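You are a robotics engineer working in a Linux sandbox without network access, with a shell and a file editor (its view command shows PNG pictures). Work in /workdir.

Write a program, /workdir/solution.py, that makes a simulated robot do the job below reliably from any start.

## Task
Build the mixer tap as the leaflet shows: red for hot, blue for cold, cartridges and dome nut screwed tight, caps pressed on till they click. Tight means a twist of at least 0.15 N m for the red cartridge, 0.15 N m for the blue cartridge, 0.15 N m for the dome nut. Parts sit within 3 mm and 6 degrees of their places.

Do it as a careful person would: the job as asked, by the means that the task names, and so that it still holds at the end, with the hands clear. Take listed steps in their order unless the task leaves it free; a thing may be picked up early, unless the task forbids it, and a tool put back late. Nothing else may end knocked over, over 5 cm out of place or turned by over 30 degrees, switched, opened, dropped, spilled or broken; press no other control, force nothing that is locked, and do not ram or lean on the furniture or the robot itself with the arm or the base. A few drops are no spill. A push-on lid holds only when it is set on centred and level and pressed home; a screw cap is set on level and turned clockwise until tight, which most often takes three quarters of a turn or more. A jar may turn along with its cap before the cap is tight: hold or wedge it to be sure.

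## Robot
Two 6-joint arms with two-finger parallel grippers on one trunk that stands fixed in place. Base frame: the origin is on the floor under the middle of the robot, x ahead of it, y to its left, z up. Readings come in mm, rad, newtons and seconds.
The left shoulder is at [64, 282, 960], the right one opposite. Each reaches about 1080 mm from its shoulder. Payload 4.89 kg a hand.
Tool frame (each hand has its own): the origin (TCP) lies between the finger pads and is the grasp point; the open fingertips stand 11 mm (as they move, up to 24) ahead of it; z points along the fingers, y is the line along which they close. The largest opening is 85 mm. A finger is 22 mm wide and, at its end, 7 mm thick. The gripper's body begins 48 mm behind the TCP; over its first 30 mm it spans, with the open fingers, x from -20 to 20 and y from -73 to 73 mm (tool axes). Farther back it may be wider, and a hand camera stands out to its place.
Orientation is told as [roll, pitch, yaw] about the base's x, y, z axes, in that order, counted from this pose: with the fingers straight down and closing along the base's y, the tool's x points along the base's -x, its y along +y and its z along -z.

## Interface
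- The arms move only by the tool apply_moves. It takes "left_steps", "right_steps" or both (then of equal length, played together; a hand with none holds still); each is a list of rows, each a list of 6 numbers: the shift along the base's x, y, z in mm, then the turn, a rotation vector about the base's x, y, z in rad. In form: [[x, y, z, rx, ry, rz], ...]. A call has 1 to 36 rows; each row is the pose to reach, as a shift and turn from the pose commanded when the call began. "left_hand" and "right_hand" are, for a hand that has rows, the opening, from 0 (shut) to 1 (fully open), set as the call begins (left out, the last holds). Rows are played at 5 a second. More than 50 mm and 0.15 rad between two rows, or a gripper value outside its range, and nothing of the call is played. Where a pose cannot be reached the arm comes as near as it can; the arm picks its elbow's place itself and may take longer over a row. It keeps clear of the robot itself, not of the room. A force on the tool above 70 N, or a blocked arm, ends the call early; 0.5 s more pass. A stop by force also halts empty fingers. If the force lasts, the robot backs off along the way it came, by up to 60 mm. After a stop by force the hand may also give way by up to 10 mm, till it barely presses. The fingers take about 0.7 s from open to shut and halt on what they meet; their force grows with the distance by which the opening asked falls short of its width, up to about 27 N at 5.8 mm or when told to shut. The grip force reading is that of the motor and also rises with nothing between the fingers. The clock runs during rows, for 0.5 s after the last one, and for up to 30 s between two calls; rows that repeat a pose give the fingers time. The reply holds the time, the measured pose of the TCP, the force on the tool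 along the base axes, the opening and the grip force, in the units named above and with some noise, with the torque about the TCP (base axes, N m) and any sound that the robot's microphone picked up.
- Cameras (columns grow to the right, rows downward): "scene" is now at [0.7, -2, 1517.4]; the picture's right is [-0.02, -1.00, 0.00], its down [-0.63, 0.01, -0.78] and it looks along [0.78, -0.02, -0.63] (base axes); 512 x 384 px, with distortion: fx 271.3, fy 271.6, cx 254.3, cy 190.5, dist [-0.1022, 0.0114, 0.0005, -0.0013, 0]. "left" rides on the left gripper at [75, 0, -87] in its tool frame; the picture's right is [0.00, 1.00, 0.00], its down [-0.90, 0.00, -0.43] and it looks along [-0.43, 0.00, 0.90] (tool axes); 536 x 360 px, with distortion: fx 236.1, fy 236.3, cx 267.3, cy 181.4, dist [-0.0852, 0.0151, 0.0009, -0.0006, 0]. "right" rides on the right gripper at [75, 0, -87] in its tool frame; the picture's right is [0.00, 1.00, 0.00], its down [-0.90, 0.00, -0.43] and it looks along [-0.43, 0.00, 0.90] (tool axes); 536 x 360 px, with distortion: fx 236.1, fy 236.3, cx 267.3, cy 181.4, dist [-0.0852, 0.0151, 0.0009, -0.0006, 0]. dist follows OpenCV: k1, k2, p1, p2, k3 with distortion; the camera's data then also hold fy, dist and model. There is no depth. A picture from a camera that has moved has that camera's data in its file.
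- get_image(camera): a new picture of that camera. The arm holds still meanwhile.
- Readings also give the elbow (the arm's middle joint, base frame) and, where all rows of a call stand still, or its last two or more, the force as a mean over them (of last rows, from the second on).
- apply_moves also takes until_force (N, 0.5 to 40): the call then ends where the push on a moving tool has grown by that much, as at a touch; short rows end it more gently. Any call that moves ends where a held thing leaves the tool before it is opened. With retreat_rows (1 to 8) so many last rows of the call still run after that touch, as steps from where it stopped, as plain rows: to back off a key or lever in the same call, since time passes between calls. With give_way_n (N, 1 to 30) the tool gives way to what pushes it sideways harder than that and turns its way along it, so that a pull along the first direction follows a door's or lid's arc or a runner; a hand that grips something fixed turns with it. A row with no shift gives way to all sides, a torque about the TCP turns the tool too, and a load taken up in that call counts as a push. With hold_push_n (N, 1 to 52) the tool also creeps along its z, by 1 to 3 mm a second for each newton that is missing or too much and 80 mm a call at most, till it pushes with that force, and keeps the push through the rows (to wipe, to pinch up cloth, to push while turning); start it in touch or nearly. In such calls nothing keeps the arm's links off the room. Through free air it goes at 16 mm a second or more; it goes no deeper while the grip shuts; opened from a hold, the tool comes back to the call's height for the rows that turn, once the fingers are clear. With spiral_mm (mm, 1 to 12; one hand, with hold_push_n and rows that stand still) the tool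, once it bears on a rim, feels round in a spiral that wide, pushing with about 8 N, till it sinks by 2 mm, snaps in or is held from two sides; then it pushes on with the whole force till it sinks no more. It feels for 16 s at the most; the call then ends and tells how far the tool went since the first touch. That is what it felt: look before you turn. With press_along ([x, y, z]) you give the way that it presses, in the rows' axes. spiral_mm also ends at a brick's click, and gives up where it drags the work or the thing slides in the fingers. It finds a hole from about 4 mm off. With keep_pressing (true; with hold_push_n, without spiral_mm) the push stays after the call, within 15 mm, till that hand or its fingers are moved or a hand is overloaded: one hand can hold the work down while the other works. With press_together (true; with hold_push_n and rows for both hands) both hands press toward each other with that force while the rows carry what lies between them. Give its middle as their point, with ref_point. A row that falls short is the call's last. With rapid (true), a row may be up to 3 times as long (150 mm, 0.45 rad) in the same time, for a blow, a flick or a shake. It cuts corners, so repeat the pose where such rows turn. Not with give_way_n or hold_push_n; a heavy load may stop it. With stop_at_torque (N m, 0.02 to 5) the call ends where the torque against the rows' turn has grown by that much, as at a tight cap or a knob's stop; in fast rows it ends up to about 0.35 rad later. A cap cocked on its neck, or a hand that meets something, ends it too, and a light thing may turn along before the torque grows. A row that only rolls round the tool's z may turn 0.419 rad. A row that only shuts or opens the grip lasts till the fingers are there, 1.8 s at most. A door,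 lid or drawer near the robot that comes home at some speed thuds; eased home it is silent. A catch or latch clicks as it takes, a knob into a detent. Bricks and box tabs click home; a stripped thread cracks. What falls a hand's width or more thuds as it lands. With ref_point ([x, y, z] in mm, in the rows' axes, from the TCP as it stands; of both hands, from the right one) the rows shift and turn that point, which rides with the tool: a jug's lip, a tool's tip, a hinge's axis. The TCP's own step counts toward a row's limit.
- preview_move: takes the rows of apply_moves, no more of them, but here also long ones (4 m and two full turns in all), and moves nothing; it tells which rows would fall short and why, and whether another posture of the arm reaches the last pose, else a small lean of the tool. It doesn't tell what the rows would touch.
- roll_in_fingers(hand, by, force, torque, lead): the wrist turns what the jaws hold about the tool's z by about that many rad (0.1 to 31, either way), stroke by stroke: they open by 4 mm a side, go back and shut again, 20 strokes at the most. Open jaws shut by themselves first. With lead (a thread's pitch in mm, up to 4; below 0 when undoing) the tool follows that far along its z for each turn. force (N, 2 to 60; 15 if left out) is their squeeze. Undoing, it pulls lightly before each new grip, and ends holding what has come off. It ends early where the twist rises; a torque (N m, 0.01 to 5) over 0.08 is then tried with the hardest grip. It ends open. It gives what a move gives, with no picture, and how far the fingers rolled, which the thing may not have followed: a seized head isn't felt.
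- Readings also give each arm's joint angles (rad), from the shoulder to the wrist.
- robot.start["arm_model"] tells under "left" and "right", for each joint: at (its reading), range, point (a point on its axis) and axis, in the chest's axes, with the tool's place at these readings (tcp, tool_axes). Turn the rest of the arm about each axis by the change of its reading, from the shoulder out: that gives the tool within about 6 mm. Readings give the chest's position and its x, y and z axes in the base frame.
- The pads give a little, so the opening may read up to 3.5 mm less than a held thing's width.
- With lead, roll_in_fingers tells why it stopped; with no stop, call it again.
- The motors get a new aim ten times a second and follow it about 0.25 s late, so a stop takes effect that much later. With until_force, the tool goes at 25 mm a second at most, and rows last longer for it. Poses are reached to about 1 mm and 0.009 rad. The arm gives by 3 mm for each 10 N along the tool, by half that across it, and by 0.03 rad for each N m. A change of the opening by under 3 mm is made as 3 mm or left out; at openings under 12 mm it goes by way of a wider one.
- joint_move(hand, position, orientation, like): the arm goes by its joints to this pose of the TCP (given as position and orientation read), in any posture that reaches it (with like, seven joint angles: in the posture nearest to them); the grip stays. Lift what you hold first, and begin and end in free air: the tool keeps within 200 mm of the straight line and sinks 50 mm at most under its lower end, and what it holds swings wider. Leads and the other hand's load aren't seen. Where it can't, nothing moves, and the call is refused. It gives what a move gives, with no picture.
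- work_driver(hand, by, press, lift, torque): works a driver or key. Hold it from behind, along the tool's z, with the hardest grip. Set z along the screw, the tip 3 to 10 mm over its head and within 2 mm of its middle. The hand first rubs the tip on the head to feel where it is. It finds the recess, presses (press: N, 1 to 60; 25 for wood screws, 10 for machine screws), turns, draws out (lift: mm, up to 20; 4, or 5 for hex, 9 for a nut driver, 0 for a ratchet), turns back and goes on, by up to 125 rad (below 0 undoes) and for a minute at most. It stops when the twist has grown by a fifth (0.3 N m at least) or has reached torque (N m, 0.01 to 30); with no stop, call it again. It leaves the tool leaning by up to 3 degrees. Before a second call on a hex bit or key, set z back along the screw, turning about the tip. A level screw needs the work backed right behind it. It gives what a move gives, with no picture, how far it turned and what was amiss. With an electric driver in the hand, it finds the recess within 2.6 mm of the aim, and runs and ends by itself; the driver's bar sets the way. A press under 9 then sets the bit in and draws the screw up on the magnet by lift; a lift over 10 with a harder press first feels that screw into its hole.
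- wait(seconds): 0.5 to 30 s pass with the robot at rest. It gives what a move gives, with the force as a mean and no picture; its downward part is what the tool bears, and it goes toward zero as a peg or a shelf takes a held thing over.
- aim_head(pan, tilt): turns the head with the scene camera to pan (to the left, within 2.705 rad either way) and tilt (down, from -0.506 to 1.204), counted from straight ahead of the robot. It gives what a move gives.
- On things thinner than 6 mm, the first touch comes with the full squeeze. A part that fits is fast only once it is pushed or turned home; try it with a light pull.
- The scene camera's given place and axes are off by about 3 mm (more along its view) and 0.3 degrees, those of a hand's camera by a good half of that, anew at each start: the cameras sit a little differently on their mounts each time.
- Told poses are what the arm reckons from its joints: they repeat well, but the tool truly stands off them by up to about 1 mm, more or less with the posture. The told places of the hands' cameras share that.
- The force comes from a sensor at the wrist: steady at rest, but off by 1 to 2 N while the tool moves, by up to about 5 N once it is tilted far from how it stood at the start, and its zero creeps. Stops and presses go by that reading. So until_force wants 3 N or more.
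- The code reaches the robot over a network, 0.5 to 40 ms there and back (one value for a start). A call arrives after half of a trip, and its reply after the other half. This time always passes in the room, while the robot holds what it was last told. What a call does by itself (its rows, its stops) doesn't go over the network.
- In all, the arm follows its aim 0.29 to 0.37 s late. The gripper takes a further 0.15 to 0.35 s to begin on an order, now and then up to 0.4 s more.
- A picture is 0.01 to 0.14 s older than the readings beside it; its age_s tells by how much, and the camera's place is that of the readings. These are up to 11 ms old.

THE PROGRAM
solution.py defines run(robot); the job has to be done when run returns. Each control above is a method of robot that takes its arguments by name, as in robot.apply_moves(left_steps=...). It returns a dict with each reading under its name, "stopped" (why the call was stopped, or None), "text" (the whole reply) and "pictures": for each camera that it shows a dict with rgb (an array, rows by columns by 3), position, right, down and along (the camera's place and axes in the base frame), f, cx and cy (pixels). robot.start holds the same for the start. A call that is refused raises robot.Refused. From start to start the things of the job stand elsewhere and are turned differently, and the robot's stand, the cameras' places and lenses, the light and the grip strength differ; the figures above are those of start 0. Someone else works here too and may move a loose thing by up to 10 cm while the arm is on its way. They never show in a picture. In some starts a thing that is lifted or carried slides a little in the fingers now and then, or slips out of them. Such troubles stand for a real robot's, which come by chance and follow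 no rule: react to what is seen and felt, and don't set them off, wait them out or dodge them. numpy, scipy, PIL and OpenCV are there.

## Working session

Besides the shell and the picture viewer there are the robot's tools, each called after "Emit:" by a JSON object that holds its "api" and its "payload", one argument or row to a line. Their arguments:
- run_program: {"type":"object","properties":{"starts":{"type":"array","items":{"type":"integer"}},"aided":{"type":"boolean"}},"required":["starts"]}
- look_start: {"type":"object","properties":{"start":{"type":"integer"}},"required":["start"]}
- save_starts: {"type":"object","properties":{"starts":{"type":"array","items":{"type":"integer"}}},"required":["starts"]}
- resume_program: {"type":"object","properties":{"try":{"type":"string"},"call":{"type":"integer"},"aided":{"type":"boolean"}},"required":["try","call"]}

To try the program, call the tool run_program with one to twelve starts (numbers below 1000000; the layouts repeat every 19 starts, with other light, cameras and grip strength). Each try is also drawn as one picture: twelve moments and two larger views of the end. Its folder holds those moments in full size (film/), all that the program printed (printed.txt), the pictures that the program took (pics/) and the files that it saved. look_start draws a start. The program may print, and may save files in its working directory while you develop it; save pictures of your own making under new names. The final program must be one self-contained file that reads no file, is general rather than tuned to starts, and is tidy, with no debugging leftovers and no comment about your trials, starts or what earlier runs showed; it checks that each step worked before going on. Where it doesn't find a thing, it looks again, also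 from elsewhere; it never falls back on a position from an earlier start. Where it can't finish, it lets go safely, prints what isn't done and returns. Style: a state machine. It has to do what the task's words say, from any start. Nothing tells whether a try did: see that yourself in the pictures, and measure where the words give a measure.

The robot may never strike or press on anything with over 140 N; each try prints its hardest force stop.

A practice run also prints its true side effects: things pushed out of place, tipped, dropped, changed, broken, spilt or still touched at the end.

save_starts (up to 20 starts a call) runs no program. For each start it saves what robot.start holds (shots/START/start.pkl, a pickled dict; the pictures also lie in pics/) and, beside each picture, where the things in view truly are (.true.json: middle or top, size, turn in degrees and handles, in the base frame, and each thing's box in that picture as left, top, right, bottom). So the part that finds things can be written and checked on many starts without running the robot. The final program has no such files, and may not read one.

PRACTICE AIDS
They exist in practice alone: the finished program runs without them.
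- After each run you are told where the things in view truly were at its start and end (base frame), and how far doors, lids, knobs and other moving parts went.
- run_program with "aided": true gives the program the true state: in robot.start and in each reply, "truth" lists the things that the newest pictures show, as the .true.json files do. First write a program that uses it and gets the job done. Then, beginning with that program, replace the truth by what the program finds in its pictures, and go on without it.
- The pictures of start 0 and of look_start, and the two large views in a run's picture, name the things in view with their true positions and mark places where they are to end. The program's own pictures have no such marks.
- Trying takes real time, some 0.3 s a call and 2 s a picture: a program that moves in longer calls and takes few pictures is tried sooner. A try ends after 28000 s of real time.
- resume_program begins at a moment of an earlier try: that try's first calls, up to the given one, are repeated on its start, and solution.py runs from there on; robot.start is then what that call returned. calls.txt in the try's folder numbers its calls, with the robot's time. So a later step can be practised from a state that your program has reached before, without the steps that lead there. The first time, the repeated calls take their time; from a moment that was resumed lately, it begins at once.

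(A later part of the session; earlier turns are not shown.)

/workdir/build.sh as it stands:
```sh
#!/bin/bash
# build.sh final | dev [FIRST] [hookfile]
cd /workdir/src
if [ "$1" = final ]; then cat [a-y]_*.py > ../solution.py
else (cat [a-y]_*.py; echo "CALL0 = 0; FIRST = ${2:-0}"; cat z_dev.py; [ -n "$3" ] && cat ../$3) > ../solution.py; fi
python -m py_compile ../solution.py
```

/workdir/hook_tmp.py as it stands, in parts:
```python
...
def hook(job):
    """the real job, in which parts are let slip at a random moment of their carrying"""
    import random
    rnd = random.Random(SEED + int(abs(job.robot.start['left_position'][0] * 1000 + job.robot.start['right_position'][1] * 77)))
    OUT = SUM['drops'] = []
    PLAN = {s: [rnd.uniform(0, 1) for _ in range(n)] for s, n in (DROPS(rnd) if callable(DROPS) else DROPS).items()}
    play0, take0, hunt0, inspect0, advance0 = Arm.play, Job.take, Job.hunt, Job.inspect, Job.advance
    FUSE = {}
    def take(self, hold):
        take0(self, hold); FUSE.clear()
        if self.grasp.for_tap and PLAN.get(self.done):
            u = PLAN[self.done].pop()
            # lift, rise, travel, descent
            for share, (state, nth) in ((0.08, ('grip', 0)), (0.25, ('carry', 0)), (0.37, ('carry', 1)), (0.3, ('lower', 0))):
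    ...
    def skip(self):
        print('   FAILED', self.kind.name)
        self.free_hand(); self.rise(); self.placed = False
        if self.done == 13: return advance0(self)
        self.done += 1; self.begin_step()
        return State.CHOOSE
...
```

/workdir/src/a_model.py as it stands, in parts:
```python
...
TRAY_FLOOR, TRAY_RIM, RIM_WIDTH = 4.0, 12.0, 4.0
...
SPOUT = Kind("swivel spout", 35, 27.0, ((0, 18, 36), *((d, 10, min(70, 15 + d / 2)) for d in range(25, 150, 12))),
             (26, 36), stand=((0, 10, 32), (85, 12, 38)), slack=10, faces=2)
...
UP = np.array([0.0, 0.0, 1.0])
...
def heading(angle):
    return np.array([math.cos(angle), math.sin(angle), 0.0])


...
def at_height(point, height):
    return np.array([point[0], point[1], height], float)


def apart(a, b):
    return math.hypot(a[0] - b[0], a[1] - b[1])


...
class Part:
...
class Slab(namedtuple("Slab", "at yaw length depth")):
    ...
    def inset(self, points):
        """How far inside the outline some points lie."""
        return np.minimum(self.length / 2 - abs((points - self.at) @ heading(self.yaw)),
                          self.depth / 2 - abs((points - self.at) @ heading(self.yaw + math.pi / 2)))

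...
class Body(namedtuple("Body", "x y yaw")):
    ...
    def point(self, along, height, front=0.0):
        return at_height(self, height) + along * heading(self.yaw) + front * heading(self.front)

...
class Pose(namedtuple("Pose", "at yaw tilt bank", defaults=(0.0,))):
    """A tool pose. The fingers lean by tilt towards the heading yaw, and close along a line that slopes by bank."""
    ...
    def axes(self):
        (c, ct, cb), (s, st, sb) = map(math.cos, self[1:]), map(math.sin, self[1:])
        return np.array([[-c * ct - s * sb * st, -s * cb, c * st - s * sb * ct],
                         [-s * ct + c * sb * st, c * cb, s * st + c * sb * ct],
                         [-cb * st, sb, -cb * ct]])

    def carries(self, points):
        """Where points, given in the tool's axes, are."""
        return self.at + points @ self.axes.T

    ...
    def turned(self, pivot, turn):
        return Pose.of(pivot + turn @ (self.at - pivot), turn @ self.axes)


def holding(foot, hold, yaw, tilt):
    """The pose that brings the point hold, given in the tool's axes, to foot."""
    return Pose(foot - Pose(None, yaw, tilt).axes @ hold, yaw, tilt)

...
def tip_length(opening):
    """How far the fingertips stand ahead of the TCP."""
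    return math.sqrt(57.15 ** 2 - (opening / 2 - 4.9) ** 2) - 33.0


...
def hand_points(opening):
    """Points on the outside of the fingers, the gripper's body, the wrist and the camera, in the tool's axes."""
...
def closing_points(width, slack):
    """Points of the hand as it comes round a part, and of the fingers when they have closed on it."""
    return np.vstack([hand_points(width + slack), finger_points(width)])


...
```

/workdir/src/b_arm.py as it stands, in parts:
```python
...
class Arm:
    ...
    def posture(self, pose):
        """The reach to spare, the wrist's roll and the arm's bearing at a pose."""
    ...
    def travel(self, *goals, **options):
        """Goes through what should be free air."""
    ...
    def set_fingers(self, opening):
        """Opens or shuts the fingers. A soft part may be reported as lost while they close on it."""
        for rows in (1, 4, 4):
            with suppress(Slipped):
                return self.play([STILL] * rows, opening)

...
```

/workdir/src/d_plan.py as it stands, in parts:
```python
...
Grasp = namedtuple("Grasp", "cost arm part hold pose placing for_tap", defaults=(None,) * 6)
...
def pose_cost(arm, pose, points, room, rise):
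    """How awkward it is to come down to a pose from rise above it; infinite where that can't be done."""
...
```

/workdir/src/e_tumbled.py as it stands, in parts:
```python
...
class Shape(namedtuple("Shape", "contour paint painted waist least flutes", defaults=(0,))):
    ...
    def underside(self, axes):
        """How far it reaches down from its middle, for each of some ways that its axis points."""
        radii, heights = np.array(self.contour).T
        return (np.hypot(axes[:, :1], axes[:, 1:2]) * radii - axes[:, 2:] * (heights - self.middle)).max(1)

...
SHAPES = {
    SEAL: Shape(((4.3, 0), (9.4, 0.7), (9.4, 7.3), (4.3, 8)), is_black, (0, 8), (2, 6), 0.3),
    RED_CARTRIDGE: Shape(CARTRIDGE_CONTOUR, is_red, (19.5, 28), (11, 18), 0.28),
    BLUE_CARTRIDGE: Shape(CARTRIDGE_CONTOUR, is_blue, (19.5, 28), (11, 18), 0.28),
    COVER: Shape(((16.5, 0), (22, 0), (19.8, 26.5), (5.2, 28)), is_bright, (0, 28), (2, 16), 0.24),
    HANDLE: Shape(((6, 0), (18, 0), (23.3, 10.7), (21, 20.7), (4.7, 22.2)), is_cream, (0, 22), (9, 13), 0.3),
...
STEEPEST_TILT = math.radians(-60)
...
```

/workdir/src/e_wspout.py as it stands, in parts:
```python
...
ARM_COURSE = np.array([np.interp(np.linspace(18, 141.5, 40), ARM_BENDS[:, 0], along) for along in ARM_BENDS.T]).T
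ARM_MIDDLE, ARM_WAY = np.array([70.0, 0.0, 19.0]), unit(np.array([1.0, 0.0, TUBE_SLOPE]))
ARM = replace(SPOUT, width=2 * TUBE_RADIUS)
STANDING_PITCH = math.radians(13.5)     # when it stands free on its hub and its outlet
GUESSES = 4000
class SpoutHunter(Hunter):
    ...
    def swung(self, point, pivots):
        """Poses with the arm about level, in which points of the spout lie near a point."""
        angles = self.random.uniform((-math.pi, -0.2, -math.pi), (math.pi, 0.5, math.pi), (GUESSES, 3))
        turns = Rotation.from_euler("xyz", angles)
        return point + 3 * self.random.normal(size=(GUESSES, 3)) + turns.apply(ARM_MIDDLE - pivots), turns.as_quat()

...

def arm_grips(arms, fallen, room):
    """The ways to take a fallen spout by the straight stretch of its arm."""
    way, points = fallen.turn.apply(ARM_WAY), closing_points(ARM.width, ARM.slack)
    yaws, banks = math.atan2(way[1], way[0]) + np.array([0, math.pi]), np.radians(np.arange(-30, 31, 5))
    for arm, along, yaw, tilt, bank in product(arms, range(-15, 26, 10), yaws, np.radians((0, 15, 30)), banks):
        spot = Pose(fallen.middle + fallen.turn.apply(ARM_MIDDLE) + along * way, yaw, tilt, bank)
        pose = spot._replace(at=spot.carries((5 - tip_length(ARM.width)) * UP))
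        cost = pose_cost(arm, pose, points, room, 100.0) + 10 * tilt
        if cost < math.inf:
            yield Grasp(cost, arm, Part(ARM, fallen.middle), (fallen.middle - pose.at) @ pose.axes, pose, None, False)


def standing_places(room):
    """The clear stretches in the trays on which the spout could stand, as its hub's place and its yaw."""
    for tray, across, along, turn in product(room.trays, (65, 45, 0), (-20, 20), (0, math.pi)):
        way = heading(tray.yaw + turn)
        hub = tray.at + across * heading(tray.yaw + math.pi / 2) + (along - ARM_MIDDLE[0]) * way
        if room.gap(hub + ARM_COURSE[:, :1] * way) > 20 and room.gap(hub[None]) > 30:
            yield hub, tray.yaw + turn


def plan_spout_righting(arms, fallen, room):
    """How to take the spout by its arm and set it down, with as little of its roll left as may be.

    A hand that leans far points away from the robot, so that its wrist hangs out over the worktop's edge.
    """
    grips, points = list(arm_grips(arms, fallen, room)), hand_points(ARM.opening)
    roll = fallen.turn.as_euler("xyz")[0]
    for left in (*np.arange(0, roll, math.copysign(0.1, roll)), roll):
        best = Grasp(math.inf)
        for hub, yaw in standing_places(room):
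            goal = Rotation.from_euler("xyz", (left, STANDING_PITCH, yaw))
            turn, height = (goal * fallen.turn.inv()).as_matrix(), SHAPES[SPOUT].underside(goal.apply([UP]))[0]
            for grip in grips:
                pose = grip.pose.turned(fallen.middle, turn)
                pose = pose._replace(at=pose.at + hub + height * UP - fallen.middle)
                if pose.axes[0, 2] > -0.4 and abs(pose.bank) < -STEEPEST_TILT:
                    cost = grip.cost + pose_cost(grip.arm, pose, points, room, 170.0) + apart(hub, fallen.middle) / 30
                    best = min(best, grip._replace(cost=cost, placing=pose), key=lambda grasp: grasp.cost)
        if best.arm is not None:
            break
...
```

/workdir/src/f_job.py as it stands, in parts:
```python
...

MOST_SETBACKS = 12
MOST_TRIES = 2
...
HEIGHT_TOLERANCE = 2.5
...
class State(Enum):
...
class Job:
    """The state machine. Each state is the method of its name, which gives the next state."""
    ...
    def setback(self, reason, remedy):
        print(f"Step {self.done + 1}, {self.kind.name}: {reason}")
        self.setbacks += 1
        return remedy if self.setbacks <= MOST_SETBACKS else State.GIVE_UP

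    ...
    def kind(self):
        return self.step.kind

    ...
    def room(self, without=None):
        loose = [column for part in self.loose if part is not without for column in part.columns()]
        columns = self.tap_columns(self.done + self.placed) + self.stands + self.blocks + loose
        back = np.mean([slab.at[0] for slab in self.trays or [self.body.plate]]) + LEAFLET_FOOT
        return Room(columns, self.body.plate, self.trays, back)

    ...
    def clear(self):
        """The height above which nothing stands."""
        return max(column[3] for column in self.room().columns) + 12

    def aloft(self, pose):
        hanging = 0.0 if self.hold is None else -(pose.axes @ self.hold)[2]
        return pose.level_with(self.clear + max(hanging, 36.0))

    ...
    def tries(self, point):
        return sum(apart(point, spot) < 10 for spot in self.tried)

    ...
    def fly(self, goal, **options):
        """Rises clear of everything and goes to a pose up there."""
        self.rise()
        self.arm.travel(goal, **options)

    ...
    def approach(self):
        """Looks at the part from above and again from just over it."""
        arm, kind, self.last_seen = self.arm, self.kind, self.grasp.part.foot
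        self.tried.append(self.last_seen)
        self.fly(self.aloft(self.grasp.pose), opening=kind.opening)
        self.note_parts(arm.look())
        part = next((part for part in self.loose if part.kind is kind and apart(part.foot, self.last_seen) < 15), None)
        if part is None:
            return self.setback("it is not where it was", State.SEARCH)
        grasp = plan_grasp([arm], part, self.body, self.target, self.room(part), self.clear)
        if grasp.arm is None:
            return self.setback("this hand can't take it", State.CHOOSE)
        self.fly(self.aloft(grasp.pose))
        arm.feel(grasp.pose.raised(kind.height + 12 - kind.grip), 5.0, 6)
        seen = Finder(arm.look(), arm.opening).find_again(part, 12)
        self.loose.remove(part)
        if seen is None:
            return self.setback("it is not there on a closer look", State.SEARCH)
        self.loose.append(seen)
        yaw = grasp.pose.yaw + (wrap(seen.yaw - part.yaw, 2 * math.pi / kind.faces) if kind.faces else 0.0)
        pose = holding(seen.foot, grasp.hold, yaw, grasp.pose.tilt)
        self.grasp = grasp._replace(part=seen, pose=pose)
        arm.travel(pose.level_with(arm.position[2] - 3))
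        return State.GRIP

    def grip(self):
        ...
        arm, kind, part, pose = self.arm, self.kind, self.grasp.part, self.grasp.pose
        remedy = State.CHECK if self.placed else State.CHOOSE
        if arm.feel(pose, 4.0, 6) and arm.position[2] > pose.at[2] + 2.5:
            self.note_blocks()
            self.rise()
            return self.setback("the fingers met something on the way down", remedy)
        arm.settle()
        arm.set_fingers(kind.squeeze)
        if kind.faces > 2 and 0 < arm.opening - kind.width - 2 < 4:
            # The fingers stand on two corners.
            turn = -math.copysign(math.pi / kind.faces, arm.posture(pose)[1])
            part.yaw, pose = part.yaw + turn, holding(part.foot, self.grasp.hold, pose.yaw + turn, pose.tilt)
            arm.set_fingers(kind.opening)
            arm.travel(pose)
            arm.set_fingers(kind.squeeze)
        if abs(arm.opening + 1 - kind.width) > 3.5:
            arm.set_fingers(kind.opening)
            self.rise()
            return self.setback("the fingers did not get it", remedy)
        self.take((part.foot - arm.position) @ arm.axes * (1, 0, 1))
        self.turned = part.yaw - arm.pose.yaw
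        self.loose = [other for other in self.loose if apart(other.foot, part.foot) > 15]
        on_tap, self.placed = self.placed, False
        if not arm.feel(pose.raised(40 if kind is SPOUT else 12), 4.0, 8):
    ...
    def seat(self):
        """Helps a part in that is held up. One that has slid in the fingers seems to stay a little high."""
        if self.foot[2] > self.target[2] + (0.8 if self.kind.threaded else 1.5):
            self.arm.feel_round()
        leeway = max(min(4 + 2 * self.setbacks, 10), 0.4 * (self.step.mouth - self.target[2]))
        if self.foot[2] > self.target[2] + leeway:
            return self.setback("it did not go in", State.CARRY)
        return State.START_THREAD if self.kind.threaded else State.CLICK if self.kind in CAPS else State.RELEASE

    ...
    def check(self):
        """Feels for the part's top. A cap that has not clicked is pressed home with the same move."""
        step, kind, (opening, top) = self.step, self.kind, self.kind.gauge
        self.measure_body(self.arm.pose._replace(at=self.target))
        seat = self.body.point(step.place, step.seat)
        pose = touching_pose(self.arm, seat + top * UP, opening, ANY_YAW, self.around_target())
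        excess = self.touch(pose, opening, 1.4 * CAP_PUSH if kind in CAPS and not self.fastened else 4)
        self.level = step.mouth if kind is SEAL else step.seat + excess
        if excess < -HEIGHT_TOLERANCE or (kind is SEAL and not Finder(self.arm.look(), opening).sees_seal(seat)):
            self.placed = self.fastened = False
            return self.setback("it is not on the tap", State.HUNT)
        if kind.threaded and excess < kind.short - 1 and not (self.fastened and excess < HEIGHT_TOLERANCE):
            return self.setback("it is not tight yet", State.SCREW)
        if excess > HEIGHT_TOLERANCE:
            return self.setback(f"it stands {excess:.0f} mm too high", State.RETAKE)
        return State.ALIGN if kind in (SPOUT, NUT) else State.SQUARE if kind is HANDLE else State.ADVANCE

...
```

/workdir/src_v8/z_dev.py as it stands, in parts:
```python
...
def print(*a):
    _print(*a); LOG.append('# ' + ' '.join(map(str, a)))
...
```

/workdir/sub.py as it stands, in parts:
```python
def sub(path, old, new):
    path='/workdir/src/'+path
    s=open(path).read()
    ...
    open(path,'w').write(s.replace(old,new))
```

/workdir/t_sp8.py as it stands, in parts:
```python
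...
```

View /tmp/v.png

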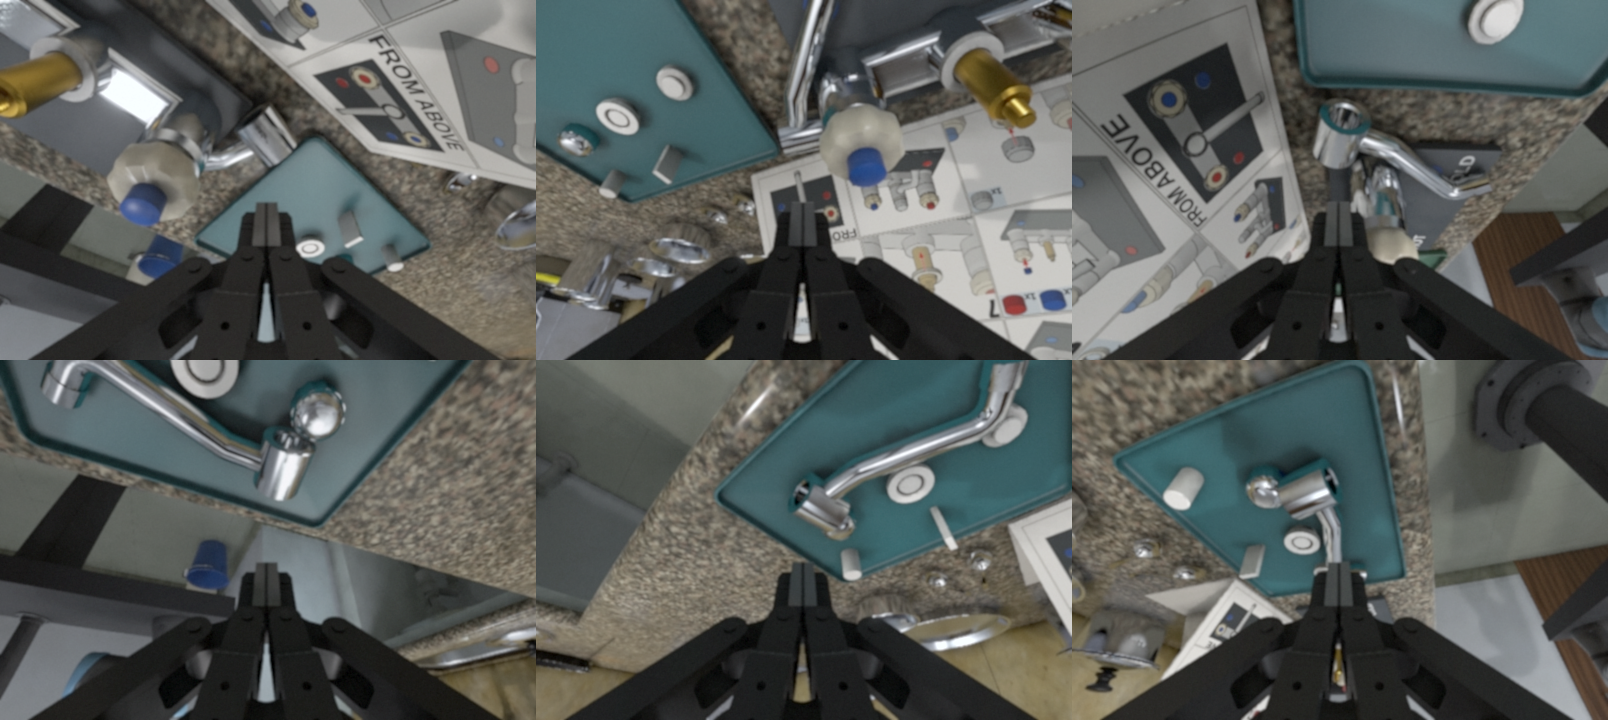

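```bash
cd /workdir && export OMP_NUM_THREADS=1 OPENBLAS_NUM_THREADS=1 && python - <<'EOF'
from sub import sub
s=open('src/e_wspout.py').read()
i=s.index('def arm_grips')
s=s[:i]+'''def arm_grips(arms, fallen, room):
    """The ways to take a fallen spout by the straight stretch of its arm, each as near its middle as there is room."""
    way, points = fallen.turn.apply(ARM_WAY), closing_points(ARM.width, ARM.slack)
    yaws, banks = math.atan2(way[1], way[0]) + np.array([0, math.pi]), np.radians(np.arange(-30, 31, 5))
    for arm, yaw, tilt, bank in product(arms, yaws, np.radians((0, 15, 30)), banks):
        for along in sorted(range(-25, 36, 5), key=abs):
            spot = Pose(fallen.middle + fallen.turn.apply(ARM_MIDDLE) + along * way, yaw, tilt, bank)
            pose = spot._replace(at=spot.carries((5 - tip_length(ARM.width)) * UP))
            cost, hold = pose_cost(arm, pose, points, room, 100.0) + 10 * tilt, (fallen.middle - pose.at) @ pose.axes
            if cost < math.inf:
                yield Grasp(cost, arm, Part(ARM, fallen.middle), hold, pose, None, False)
                break


def resting_places(room, roll):
    """The clear stretches in the trays for the spout with some roll: its hub's place, its turn and the gap around."""
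    for tray, across, along, way in product(room.trays, (65, 45, 0, -30), (-20, 20), (0, math.pi)):
        turn = Rotation.from_euler("xyz", (roll, STANDING_PITCH * math.cos(roll), tray.yaw + way))
        middle = tray.at + across * heading(tray.yaw + math.pi / 2) + along * heading(tray.yaw)
        hub = at_height(middle - turn.apply(ARM_MIDDLE), TRAY_FLOOR)
        gap = min(room.gap(hub + turn.apply(ARM_COURSE) * (1, 1, 0)), room.gap(hub[None]) - 10)
        if gap > 20 and tray.inset(hub) > 30:
            yield hub + SHAPES[SPOUT].underside(turn.apply([UP])) * UP, turn, gap


def plan_spout_righting(arms, fallen, room):
    """How to take the spout by its arm and set it down: standing if that can be done, else lying in the clear.

    A hand that leans far points away from the robot, so that its wrist hangs out over the worktop's edge.
    """
    grips, points = list(arm_grips(arms, fallen, room)), hand_points(ARM.opening)
    roll, best = fallen.turn.as_euler("xyz")[0], Grasp(math.inf)
    for left in np.copysign((0.0, 0.1, 0.2, 0.3, 0.4, math.pi / 2, roll), roll):
        for (hub, turn, gap), grip in product(resting_places(room, left), grips):
            pose = grip.pose.turned(fallen.middle, (turn * fallen.turn.inv()).as_matrix())
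            pose = pose._replace(at=pose.at + hub - fallen.middle)
            if pose.axes[0, 2] > -0.4 and abs(pose.bank) < -STEEPEST_TILT:
                cost = grip.cost + pose_cost(grip.arm, pose, points, room, 170.0) + apart(hub, fallen.middle) / 30
                best = min(best, grip._replace(cost=cost - min(gap, 50) / 2, placing=pose), key=lambda way: way.cost)
        if best.arm is not None:
            break
    return best
'''
open('src/e_wspout.py','w').write(s)
sub('e_wspout.py','''        """Poses with the arm about level, in which points of the spout lie near a point."""
        angles = self.random.uniform((-math.pi, -0.2, -math.pi), (math.pi, 0.5, math.pi), (GUESSES, 3))
''','''        """Poses in which points of the spout lie near a point. The higher that is, the more the arm may hang down."""
        angles = self.random.uniform((-math.pi, -0.2, -math.pi), (math.pi, 0.4 + point[2] / 200, math.pi), (GUESSES, 3))
''')
sub('f_job.py','''        if kind.faces > 2 and 0 < arm.opening - kind.width - 2 < 4:
            # The fingers stand on two corners.
            turn = -math.copysign(math.pi / kind.faces, arm.posture(pose)[1])
            part.yaw, pose = part.yaw + turn, holding(part.foot, self.grasp.hold, pose.yaw + turn, pose.tilt)
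            arm.set_fingers(kind.opening)
            arm.travel(pose)
            arm.set_fingers(kind.squeeze)
''','''        way = -math.copysign(1, arm.posture(pose)[1])
        for _ in range(2):
            on_corners = kind.faces > 2 and 2 < arm.opening - kind.width < 6
            if on_corners:
                turn = way * 2 * math.pi / kind.faces / 3
                part.yaw, pose = part.yaw + turn, holding(part.foot, self.grasp.hold, pose.yaw + turn, pose.tilt)
                arm.set_fingers(kind.opening)
                arm.travel(pose)
                arm.set_fingers(kind.squeeze)
''')
sub('f_job.py','max(min(4 + 2 * self.setbacks, 10), 0.4','max(min(4 + 8 * self.setbacks, 20), 0.4')
sub('f_job.py','''        if excess > HEIGHT_TOLERANCE:
            return self.setback(f"it stands''','''        if excess > HEIGHT_TOLERANCE and self.tries(self.target) >= MOST_TRIES and not kind.threaded:
            self.placed = self.fastened = False
            return self.setback("it hangs askew on the tap", State.HUNT)
        if excess > HEIGHT_TOLERANCE:
            return self.setback(f"it stands''')
sub('f_job.py','''        self.grasp = grasp
        self.fly(self.aloft(grasp.pose), opening=self.kind.opening)
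''','''        self.grasp = grasp
        self.tried.append(self.target)
        self.fly(self.aloft(grasp.pose), opening=self.kind.opening)
''')
sub('f_job.py','MOST_SETBACKS = 12','MOST_SETBACKS = 16')
EOF
sed -i 's/standing_places(d\[.room.\])/[(h,0) for h,t,g in resting_places(d["room"],0)]/' t_sp11.py; time python t_sp11.py | grep -v cols | cut -c1-400; cat t_sp7.py; time python t_sp8.py 1 | cut -c1-250
```

```text
38/4.0 [ 815. -241.   20.] [ 96.  -4. 168.] 17 [('left', 320, 15, -5), ('left', 320, 15, 0), ('left', 320, 15, 5), ('left', 320, 30, 0), ('right', 140, 0, -15), ('right', 140, 0, -10), ('right', 140, 0, -5), ('right', 140, 0, 0), ('right', 320, 0, -5), ('right', 320, 0, 0), ('right', 320, 0, 5), ('right', 320, 0, 10), ('right', 320, 0, 15), ('right', 320, 15, -5), ('right', 320, 15, 0), ('right', 
  places [([665.0, -486.0, 26.0], 0), ([670.0, -341.0, 26.0], 0), ([666.0, -446.0, 26.0], 0), ([671.0, -301.0, 26.0], 0), ([685.0, -487.0, 26.0], 0), ([690.0, -342.0, 26.0], 0), ([740.0, 48.0, 26.0], 0), ([740.0, 194.0, 26.0], 0), ([740.0, 88.0, 26.0], 0), ([740.0, 234.0, 26.0], 0)]
  plan right [ 724. -185.   42.] [320.   0.   0.] [ 652. -445.   40.] [61.  1.  7.]
38/4.1 [ 689. -448.   21.] [89.  4. 99.] 38 [('right', 71, 0, -30), ('right', 71, 0, -25), ('right', 71, 0, -20), ('right', 71, 0, -15), ('right', 71, 0, -10), ('right', 71, 0, -5), ('right', 71, 0, 0), ('right', 71, 0, 5), ('right', 71, 0, 10), ('right', 71, 0, 15), ('right', 71, 0, 20), ('right', 71, 15, -20), ('right', 71, 15, -15), ('right', 71, 15, -10), ('right', 71, 15, -5), ('right', 71, 1
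  places [([665.0, -486.0, 26.0], 0), ([670.0, -341.0, 26.0], 0), ([666.0, -446.0, 26.0], 0), ([671.0, -301.0, 26.0], 0), ([685.0, -487.0, 26.0], 0), ([690.0, -342.0, 26.0], 0), ([740.0, 48.0, 26.0], 0), ([740.0, 194.0, 26.0], 0), ([740.0, 88.0, 26.0], 0), ([740.0, 234.0, 26.0], 0)]
  plan right [ 715. -345.   33.] [71.  0. 20.] [ 653. -381.   45.] [ 63.  29. -59.]
import sys,time; args=sys.argv[1:]; sys.argv=sys.argv[:1]
from plan19 import *
def ready(s):
    job=setup(s%19); job.done=11
    rings=sorted((p for p in job.loose if p.kind is RING),key=lambda p:p.foot[1]); sp=next(p for p in job.loose if p.kind is SPOUT)
    job.loose=[rings[0]]+[p for p in job.loose if p.kind is NUT]
    return job,sp
def P(p): return f"{p.at.round()} {np.degrees(p[1:]).round()}"
def tell(job,f):
    job.fallen=f; t0=time.time(); g=job.fetching_grasp(); dt=time.time()-t0
    if g.arm is None: return f'NONE {dt:.1f}',None
    if g.for_tap: return f"{g.arm.side} tap {P(g.pose)} -> tilt {math.degrees(g.placing.tilt):.0f} {dt:.1f}s",None
    turn=Rotation.from_matrix(g.placing.axes@g.pose.axes.T)*f.turn; m=g.placing.carries(g.hold); e=turn.as_euler('xyz')
    if abs(e[0])<0.45: e[0]=0
    else: e[:2]=math.copysign(math.pi/2,e[0]),0.05; m[2]=21.6
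    t2=Rotation.from_euler('xyz',e)
    return f"{g.arm.side} arm {P(g.pose)} -> {P(g.placing)} left {turn.as_euler('xyz',degrees=True).round()} {dt:.1f}s",Fallen(1,m,t2.apply(UP),t2)
if __name__=='__main__':
  for s in map(int,args):
    job,sp=ready(s); f=Fallen(*pickle.load(open(f'/tmp/sp_{s}.pkl','rb'))); print(s,f.middle.round(),f.turn.as_euler('xyz',degrees=True).round())
    for _ in range(3):
        msg,f=tell(job,f); print('    ',msg)
        if f is None: break
15 [ 816. -408.   23.] [-85.   4.  41.] ['NONE 0.4']
Counter({'arm tap': 46, 'tap': 10, 'arm arm tap': 3, 'NONE': 1})
real	0m25.110s
user	0m24.162s
sys	0m0.498s

real	0m37.240s
user	0m35.746s
sys	0m1.013s
```

```bash
cd /workdir && sed -i 's/PLAN = {s: \[rnd.uniform(0, 1)/PLAN = {s: [rnd.uniform(*globals().get("US", (0, 1)))/' hook_real.py && cat >> hook_real.py <<'EOF'
    if 'LAST' in globals():
        adv1 = Job.advance
        def stop(self):
            r = adv1(self); return State.END if self.done > LAST else r
        Job.advance = stop
        Job.give_up = lambda self: (print('   FAILED', self.kind.name), State.END)[1] if self.done == LAST else skip(self)
EOF
(echo "SEED=39; DROPS={11:1}; HUNTS=3; US=(0.55,0.92); LAST=11"; cat hook_real.py) > hook_tmp.py; ./build.sh dev 10 hook_tmp.py
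```

```text
(no output)
```

Emit:
{"api": "run_program", "payload": {
  "starts": [2,28,13,0,1,3,4,5],
  "aided": true
}}

```text
start 2: the program ran to its end; ended at 316 s after 132 calls; force stops 0; side effects: none; picture: runs/039_start2/film.png
truly, at the start (base frame, mm): mixer body middle [676.0, -74.0, 912.0], turned -175.0 degrees; rubber seal middle [616.0, -236.0, 868.0], turned 179.0 degrees; chrome cover middle [637.0, 281.0, 878.0], turned -180.0 degrees; tap handle middle [727.0, 282.0, 875.0], turned -180.0 degrees; glide ring middle [675.0, -243.0, 874.0], turned 179.0 degrees; rubber seal middle [614.0, -291.0, 868.0], turned 179.0 degrees; chrome cover middle [638.0, 121.0, 878.0], turned -180.0 degrees; tap handle middle [728.0, 122.0, 875.0], turned -180.0 degrees; glide ring middle [674.0, -313.0, 874.0], turned 179.0 degrees; swivel spout middle [733.0, -343.0, 899.0], turned 179.0 degrees; red cartridge middle [727.0, 202.0, 897.0], turned -180.0 degrees; red handle cap middle [611.0, -406.0, 870.0], turned 179.0 degrees; blue cartridge middle [637.0, 201.0, 897.0], turned -180.0 degrees; blue handle cap middle [613.0, -351.0, 870.0], turned 179.0 degrees; dome nut middle [672.0, -383.0, 875.0], turned 179.0 degrees; green tray middle [682.0, 201.0, 866.0], turned -90.0 degrees
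truly, at the end (base frame, mm): mixer body middle [676.0, -74.0, 912.0], turned -175.0 degrees; chrome cover middle [637.0, 281.0, 878.0], turned -180.0 degrees; tap handle middle [727.0, 282.0, 875.0], turned -180.0 degrees; glide ring middle [675.0, -243.0, 874.0], turned 179.0 degrees; chrome cover middle [638.0, 121.0, 878.0], turned -180.0 degrees; tap handle middle [728.0, 122.0, 875.0], turned -180.0 degrees; swivel spout middle [674.0, -43.0, 944.0], turned -176.0 degrees; red cartridge middle [727.0, 202.0, 897.0], turned -180.0 degrees; blue cartridge middle [637.0, 201.0, 897.0], turned -180.0 degrees; mixer tap leaflet middle [905.0, -70.0, 993.0], turned -90.0 degrees; kitchen scale tare button middle [614.0, 375.0, 879.0], slid to -0.0 (shut 0.0, open 2.0); green tray middle [682.0, 201.0, 866.0], turned -90.0 degrees; teal tray middle [678.0, -323.0, 881.0], turned -91.0 degrees; kitchen scale middle [700.0, 430.0, 869.0], turned -90.0 degrees; teaspoon middle [895.0, -325.0, 867.0], turned 174.0 degrees; potato middle [660.0, 640.0, 886.0], turned 180.0 degrees
truly, parts that move: kitchen scale tare button slides from 0 (shut) to 2 (open) mm: -0 at the start, -0 to -0 on the way, -0 at the end

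start 28: the program ran to its end; ended at 710 s after 291 calls; force stops 0; side effects: none; picture: runs/039_start28/film.png
truly, at the start (base frame, mm): mixer body middle [707.0, 18.0, 912.0], turned -88.0 degrees; rubber seal middle [624.0, -148.0, 868.0], turned 179.0 degrees; chrome cover middle [634.0, 366.0, 878.0], turned 179.0 degrees; tap handle middle [724.0, 365.0, 875.0], turned 179.0 degrees; glide ring middle [684.0, -154.0, 874.0], turned 179.0 degrees; rubber seal middle [623.0, -203.0, 868.0], turned 179.0 degrees; chrome cover middle [632.0, 206.0, 878.0], turned 179.0 degrees; tap handle middle [722.0, 205.0, 875.0], turned 179.0 degrees; glide ring middle [683.0, -224.0, 874.0], turned 179.0 degrees; swivel spout middle [742.0, -254.0, 899.0], turned 179.0 degrees; red cartridge middle [723.0, 285.0, 897.0], turned 179.0 degrees; red handle cap middle [621.0, -318.0, 870.0], turned 179.0 degrees; blue cartridge middle [633.0, 286.0, 897.0], turned 179.0 degrees; blue handle cap middle [622.0, -263.0, 870.0], turned 179.0 degrees; dome nut middle [682.0, -294.0, 875.0], turned 179.0 degrees; green tray middle [678.0, 285.0, 866.0], turned -91.0 degrees
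truly, at the end (base frame, mm): mixer body middle [707.0, 18.0, 912.0], turned -88.0 degrees; rubber seal middle [624.0, -148.0, 868.0], turned 179.0 degrees; chrome cover middle [634.0, 366.0, 878.0], turned 179.0 degrees; tap handle middle [724.0, 365.0, 875.0], turned 179.0 degrees; glide ring middle [684.0, -154.0, 874.0], turned 179.0 degrees; rubber seal middle [623.0, -203.0, 868.0], turned 179.0 degrees; chrome cover middle [632.0, 206.0, 878.0], turned 179.0 degrees; tap handle middle [722.0, 205.0, 875.0], turned 179.0 degrees; glide ring middle [742.0, 19.0, 908.0], turned -142.0 degrees; swivel spout middle [686.0, -18.0, 897.0], turned 38.0 degrees; red cartridge middle [723.0, 285.0, 897.0], turned 179.0 degrees; red handle cap middle [621.0, -318.0, 870.0], turned 179.0 degrees; blue cartridge middle [633.0, 286.0, 897.0], turned 179.0 degrees; blue handle cap middle [622.0, -263.0, 870.0], turned 179.0 degrees; dome nut middle [682.0, -294.0, 875.0], turned 179.0 degrees; small steel bowl middle [890.0, -375.0, 880.0], turned 180.0 degrees
truly, parts that move: kitchen scale tare button slides from 0 (shut) to 2 (open) mm: -0 at the start, -0 to -0 on the way, -0 at the end

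start 13: the program ran to its end; ended at 880 s after 368 calls; force stops 0; side effects: none; picture: runs/039_start13/film.png
truly, at the start (base frame, mm): mixer body middle [812.0, -28.0, 912.0], turned -93.0 degrees; rubber seal middle [725.0, -195.0, 868.0], turned 180.0 degrees; chrome cover middle [732.0, 306.0, 878.0], turned 180.0 degrees; tap handle middle [822.0, 306.0, 875.0], turned 180.0 degrees; glide ring middle [785.0, -200.0, 874.0], turned 180.0 degrees; rubber seal middle [725.0, -250.0, 868.0], turned 180.0 degrees; chrome cover middle [732.0, 146.0, 878.0], turned 180.0 degrees; tap handle middle [822.0, 146.0, 875.0], turned 180.0 degrees; glide ring middle [785.0, -270.0, 874.0], turned 180.0 degrees; swivel spout middle [845.0, -299.0, 899.0], turned 180.0 degrees; red cartridge middle [822.0, 226.0, 897.0], turned 180.0 degrees; red handle cap middle [725.0, -365.0, 870.0], turned 180.0 degrees; blue cartridge middle [732.0, 226.0, 897.0], turned 180.0 degrees; blue handle cap middle [725.0, -310.0, 870.0], turned 180.0 degrees; dome nut middle [785.0, -340.0, 875.0], turned 180.0 degrees; kitchen scale tare button middle [714.0, 425.0, 879.0], slid to -0.0 (shut 0.0, open 2.0)
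truly, at the end (base frame, mm): mixer body middle [812.0, -28.0, 912.0], turned -93.0 degrees; chrome cover middle [732.0, 306.0, 878.0], turned 180.0 degrees; tap handle middle [822.0, 306.0, 875.0], turned 180.0 degrees; glide ring middle [785.0, -200.0, 874.0], turned 180.0 degrees; chrome cover middle [732.0, 146.0, 878.0], turned 180.0 degrees; tap handle middle [822.0, 146.0, 875.0], turned 180.0 degrees; swivel spout middle [735.0, -57.0, 881.0], turned -16.0 degrees; red cartridge middle [822.0, 226.0, 897.0], turned 180.0 degrees; red handle cap middle [725.0, -365.0, 870.0], turned 180.0 degrees; blue cartridge middle [732.0, 226.0, 897.0], turned 180.0 degrees; dome nut middle [785.0, -340.0, 875.0], turned 180.0 degrees; small steel bowl middle [990.0, -425.0, 880.0], turned 180.0 degrees; steel tumbler middle [960.0, -650.0, 911.0], turned 180.0 degrees; teal tray middle [790.0, -280.0, 881.0], turned -90.0 degrees; small steel bowl middle [1030.0, -550.0, 880.0], turned 180.0 degrees; teaspoon middle [1000.0, -320.0, 867.0], turned -170.0 degrees
truly, parts that move: kitchen scale tare button slides from 0 (shut) to 2 (open) mm: -0 at the start, -0 to -0 on the way, -0 at the end; top drawer slides from 0 (shut) to 515 (open) mm: -0 at the start, -0 to -0 on the way, -0 at the end; kettle switch turns from 0 (shut) to 14 (open) degrees: 0 at the start, 0 to 0 on the way, 0 at the end

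start 0: the program ran to its end; ended at 1094 s after 448 calls; force stops 0; side effects: none; picture: runs/039_start0/film.png
truly, at the start (base frame, mm): mixer body middle [787.0, -81.0, 912.0], turned -3.0 degrees; rubber seal middle [724.0, -235.0, 868.0], turned 180.0 degrees; chrome cover middle [745.0, 270.0, 878.0], turned 180.0 degrees; tap handle middle [835.0, 270.0, 875.0], turned 180.0 degrees; glide ring middle [784.0, -240.0, 874.0], turned 180.0 degrees; rubber seal middle [723.0, -290.0, 868.0], turned 180.0 degrees; chrome cover middle [745.0, 110.0, 878.0], turned 180.0 degrees; tap handle middle [835.0, 110.0, 875.0], turned 180.0 degrees; glide ring middle [783.0, -310.0, 874.0], turned 180.0 degrees; swivel spout middle [843.0, -339.0, 899.0], turned 180.0 degrees; red cartridge middle [835.0, 190.0, 897.0], turned 180.0 degrees; red handle cap middle [723.0, -405.0, 870.0], turned 180.0 degrees; blue cartridge middle [745.0, 190.0, 897.0], turned 180.0 degrees; blue handle cap middle [723.0, -350.0, 870.0], turned 180.0 degrees; dome nut middle [783.0, -380.0, 875.0], turned 180.0 degrees; kitchen scale tare button middle [714.0, 375.0, 879.0], slid to -0.0 (shut 0.0, open 2.0)
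truly, at the end (base frame, mm): mixer body middle [787.0, -81.0, 912.0], turned -3.0 degrees; chrome cover middle [745.0, 270.0, 878.0], turned 180.0 degrees; tap handle middle [835.0, 270.0, 875.0], turned 180.0 degrees; glide ring middle [789.0, -46.0, 908.0], turned -161.0 degrees; chrome cover middle [745.0, 110.0, 878.0], turned 180.0 degrees; tap handle middle [835.0, 110.0, 875.0], turned 180.0 degrees; glide ring middle [783.0, -310.0, 874.0], turned 180.0 degrees; swivel spout middle [784.0, -118.0, 928.0], turned -4.0 degrees; red cartridge middle [835.0, 190.0, 897.0], turned 180.0 degrees; red handle cap middle [723.0, -405.0, 870.0], turned 180.0 degrees; blue cartridge middle [745.0, 190.0, 897.0], turned 180.0 degrees; dome nut middle [783.0, -380.0, 875.0], turned 180.0 degrees; small steel bowl middle [990.0, -475.0, 880.0], turned 180.0 degrees; steel tumbler middle [960.0, -700.0, 911.0], turned 180.0 degrees; teal tray middle [788.0, -320.0, 881.0], turned -90.0 degrees; small steel bowl middle [1030.0, -600.0, 880.0], turned 180.0 degrees
truly, parts that move: kitchen scale tare button slides from 0 (shut) to 2 (open) mm: -0 at the start, -0 to -0 on the way, -0 at the end

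start 1: the program ran to its end; ended at 1144 s after 497 calls; force stops 0; side effects: none; picture: runs/039_start1/film.png
truly, at the start (base frame, mm): mixer body middle [756.0, -18.0, 912.0], turned -95.0 degrees; rubber seal middle [675.0, -195.0, 868.0], turned 180.0 degrees; chrome cover middle [695.0, 320.0, 878.0], turned -180.0 degrees; tap handle middle [785.0, 320.0, 875.0], turned -180.0 degrees; glide ring middle [735.0, -200.0, 874.0], turned -180.0 degrees; rubber seal middle [675.0, -250.0, 868.0], turned 180.0 degrees; chrome cover middle [695.0, 160.0, 878.0], turned -180.0 degrees; tap handle middle [785.0, 160.0, 875.0], turned -180.0 degrees; glide ring middle [735.0, -270.0, 874.0], turned -180.0 degrees; swivel spout middle [795.0, -299.0, 899.0], turned 180.0 degrees; red cartridge middle [785.0, 240.0, 897.0], turned 180.0 degrees; red handle cap middle [675.0, -365.0, 870.0], turned -180.0 degrees; blue cartridge middle [695.0, 240.0, 897.0], turned 180.0 degrees; blue handle cap middle [675.0, -310.0, 870.0], turned 180.0 degrees; dome nut middle [735.0, -340.0, 875.0], turned -180.0 degrees; kitchen scale tare button middle [664.0, 425.0, 879.0], slid to -0.0 (shut 0.0, open 2.0)
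truly, at the end (base frame, mm): mixer body middle [756.0, -18.0, 912.0], turned -95.0 degrees; rubber seal middle [675.0, -195.0, 868.0], turned -180.0 degrees; chrome cover middle [695.0, 320.0, 878.0], turned -180.0 degrees; tap handle middle [785.0, 320.0, 875.0], turned -180.0 degrees; glide ring middle [735.0, -200.0, 874.0], turned -180.0 degrees; rubber seal middle [675.0, -250.0, 868.0], turned -180.0 degrees; chrome cover middle [695.0, 160.0, 878.0], turned -180.0 degrees; tap handle middle [785.0, 160.0, 875.0], turned -180.0 degrees; glide ring middle [791.0, -21.0, 908.0], turned -130.0 degrees; swivel spout middle [740.0, 255.0, 887.0], turned -175.0 degrees; red cartridge middle [785.0, 240.0, 897.0], turned -180.0 degrees; red handle cap middle [675.0, -365.0, 870.0], turned -180.0 degrees; blue cartridge middle [695.0, 240.0, 897.0], turned -180.0 degrees; blue handle cap middle [675.0, -310.0, 870.0], turned -180.0 degrees; dome nut middle [735.0, -340.0, 875.0], turned -180.0 degrees; green tray middle [740.0, 240.0, 866.0], turned -90.0 degrees
truly, parts that move: kitchen scale tare button slides from 0 (shut) to 2 (open) mm: -0 at the start, -0 to -0 on the way, -0 at the end

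start 3: the program ran to its end; ended at 791 s after 318 calls; force stops 0; side effects: none; picture: runs/039_start3/film.png
truly, at the start (base frame, mm): mixer body middle [756.0, 78.0, 912.0], turned -88.0 degrees; rubber seal middle [673.0, -98.0, 868.0], turned 178.0 degrees; chrome cover middle [688.0, 411.0, 878.0], turned -179.0 degrees; tap handle middle [778.0, 414.0, 875.0], turned -179.0 degrees; glide ring middle [733.0, -105.0, 874.0], turned 178.0 degrees; rubber seal middle [671.0, -153.0, 868.0], turned 178.0 degrees; chrome cover middle [692.0, 252.0, 878.0], turned -179.0 degrees; tap handle middle [782.0, 254.0, 875.0], turned -179.0 degrees; glide ring middle [730.0, -175.0, 874.0], turned 178.0 degrees; swivel spout middle [789.0, -207.0, 899.0], turned 178.0 degrees; red cartridge middle [780.0, 334.0, 897.0], turned -179.0 degrees; red handle cap middle [666.0, -268.0, 870.0], turned 178.0 degrees; blue cartridge middle [690.0, 332.0, 897.0], turned -179.0 degrees; blue handle cap middle [668.0, -213.0, 870.0], turned 178.0 degrees; dome nut middle [727.0, -245.0, 875.0], turned 178.0 degrees; teal tray middle [735.0, -186.0, 881.0], turned -92.0 degrees
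truly, at the end (base frame, mm): mixer body middle [756.0, 78.0, 912.0], turned -88.0 degrees; chrome cover middle [688.0, 411.0, 878.0], turned -179.0 degrees; tap handle middle [778.0, 414.0, 875.0], turned -179.0 degrees; chrome cover middle [692.0, 252.0, 878.0], turned -179.0 degrees; tap handle middle [782.0, 254.0, 875.0], turned -179.0 degrees; glide ring middle [730.0, -175.0, 874.0], turned 178.0 degrees; swivel spout middle [722.0, 58.0, 929.0], turned -75.0 degrees; red cartridge middle [780.0, 334.0, 897.0], turned -179.0 degrees; red handle cap middle [666.0, -268.0, 870.0], turned 178.0 degrees; blue cartridge middle [690.0, 332.0, 897.0], turned -179.0 degrees; dome nut middle [727.0, -245.0, 875.0], turned 178.0 degrees; small steel bowl middle [940.0, -325.0, 880.0], turned -180.0 degrees; teal tray middle [735.0, -186.0, 881.0], turned -92.0 degrees; steel tumbler middle [910.0, -550.0, 911.0], turned 180.0 degrees; small steel bowl middle [980.0, -450.0, 880.0], turned -180.0 degrees; teaspoon middle [950.0, -220.0, 867.0], turned -170.0 degrees
truly, parts that move: kitchen scale tare button slides from 0 (shut) to 2 (open) mm: -0 at the start, -0 to -0 on the way, -0 at the end

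start 4: the program ran to its end; ended at 807 s after 327 calls; force stops 0; side effects: none; picture: runs/039_start4/film.png
truly, at the start (base frame, mm): mixer body middle [751.0, -113.0, 912.0], turned -92.0 degrees; rubber seal middle [670.0, -308.0, 868.0], turned 178.0 degrees; chrome cover middle [695.0, 220.0, 878.0], turned -180.0 degrees; tap handle middle [785.0, 220.0, 875.0], turned -180.0 degrees; glide ring middle [730.0, -315.0, 874.0], turned 178.0 degrees; rubber seal middle [669.0, -363.0, 868.0], turned 178.0 degrees; chrome cover middle [695.0, 60.0, 878.0], turned -180.0 degrees; tap handle middle [785.0, 60.0, 875.0], turned -180.0 degrees; glide ring middle [728.0, -385.0, 874.0], turned 178.0 degrees; swivel spout middle [787.0, -416.0, 899.0], turned 178.0 degrees; red cartridge middle [785.0, 140.0, 897.0], turned 180.0 degrees; red handle cap middle [665.0, -478.0, 870.0], turned 178.0 degrees; blue cartridge middle [695.0, 140.0, 897.0], turned 180.0 degrees; blue handle cap middle [667.0, -423.0, 870.0], turned 178.0 degrees; dome nut middle [726.0, -455.0, 875.0], turned 178.0 degrees; kitchen scale tare button middle [664.0, 325.0, 879.0], slid to -0.0 (shut 0.0, open 2.0)
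truly, at the end (base frame, mm): mixer body middle [751.0, -113.0, 912.0], turned -92.0 degrees; chrome cover middle [695.0, 220.0, 878.0], turned -180.0 degrees; tap handle middle [785.0, 220.0, 875.0], turned -180.0 degrees; glide ring middle [730.0, -315.0, 874.0], turned 178.0 degrees; chrome cover middle [695.0, 60.0, 878.0], turned -180.0 degrees; tap handle middle [785.0, 60.0, 875.0], turned -180.0 degrees; glide ring middle [787.0, -114.0, 908.0], turned -114.0 degrees; swivel spout middle [674.0, -135.0, 881.0], turned -19.0 degrees; red cartridge middle [785.0, 140.0, 897.0], turned 180.0 degrees; red handle cap middle [665.0, -478.0, 870.0], turned 178.0 degrees; blue cartridge middle [695.0, 140.0, 897.0], turned 180.0 degrees; blue handle cap middle [667.0, -423.0, 870.0], turned 178.0 degrees; dome nut middle [726.0, -455.0, 875.0], turned 178.0 degrees; teal tray middle [733.0, -396.0, 881.0], turned -92.0 degrees; small steel bowl middle [940.0, -525.0, 880.0], turned -180.0 degrees; steel tumbler middle [910.0, -750.0, 911.0], turned 180.0 degrees
truly, parts that move: kitchen scale tare button slides from 0 (shut) to 2 (open) mm: -0 at the start, -0 to -0 on the way, -0 at the end; kettle switch turns from 0 (shut) to 14 (open) degrees: 0 at the start, 0 to 0 on the way, 0 at the end

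start 5: the program ran to its end; ended at 843 s after 353 calls; force stops 0; side effects: none; picture: runs/039_start5/film.png
truly, at the start (base frame, mm): mixer body middle [722.0, -67.0, 912.0], turned -88.0 degrees; rubber seal middle [666.0, -258.0, 868.0], turned -179.0 degrees; chrome cover middle [695.0, 270.0, 878.0], turned 180.0 degrees; tap handle middle [785.0, 270.0, 875.0], turned 180.0 degrees; glide ring middle [727.0, -262.0, 874.0], turned -179.0 degrees; rubber seal middle [667.0, -313.0, 868.0], turned -179.0 degrees; chrome cover middle [695.0, 110.0, 878.0], turned 180.0 degrees; tap handle middle [785.0, 110.0, 875.0], turned 180.0 degrees; glide ring middle [728.0, -332.0, 874.0], turned -179.0 degrees; swivel spout middle [788.0, -360.0, 899.0], turned -179.0 degrees; red cartridge middle [785.0, 190.0, 897.0], turned 180.0 degrees; red handle cap middle [669.0, -428.0, 870.0], turned -179.0 degrees; blue cartridge middle [695.0, 190.0, 897.0], turned 180.0 degrees; blue handle cap middle [668.0, -373.0, 870.0], turned -179.0 degrees; dome nut middle [729.0, -402.0, 875.0], turned -179.0 degrees; kitchen scale tare button middle [664.0, 375.0, 879.0], slid to -0.0 (shut 0.0, open 2.0)
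truly, at the end (base frame, mm): mixer body middle [722.0, -67.0, 912.0], turned -88.0 degrees; rubber seal middle [666.0, -258.0, 868.0], turned -179.0 degrees; chrome cover middle [695.0, 270.0, 878.0], turned 180.0 degrees; tap handle middle [785.0, 270.0, 875.0], turned 180.0 degrees; glide ring middle [727.0, -262.0, 874.0], turned -179.0 degrees; rubber seal middle [667.0, -313.0, 868.0], turned -179.0 degrees; chrome cover middle [695.0, 110.0, 878.0], turned 180.0 degrees; tap handle middle [785.0, 110.0, 875.0], turned 180.0 degrees; swivel spout middle [686.0, -72.0, 928.0], turned -85.0 degrees; red cartridge middle [785.0, 190.0, 897.0], turned 180.0 degrees; red handle cap middle [669.0, -428.0, 870.0], turned -179.0 degrees; blue cartridge middle [695.0, 190.0, 897.0], turned 180.0 degrees; blue handle cap middle [668.0, -373.0, 870.0], turned -179.0 degrees; dome nut middle [729.0, -402.0, 875.0], turned -179.0 degrees; teal tray middle [733.0, -342.0, 881.0], turned -89.0 degrees; small steel bowl middle [940.0, -475.0, 880.0], turned 180.0 degrees
truly, parts that move: kitchen scale tare button slides from 0 (shut) to 2 (open) mm: -0 at the start, -0 to -0 on the way, -0 at the end
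```

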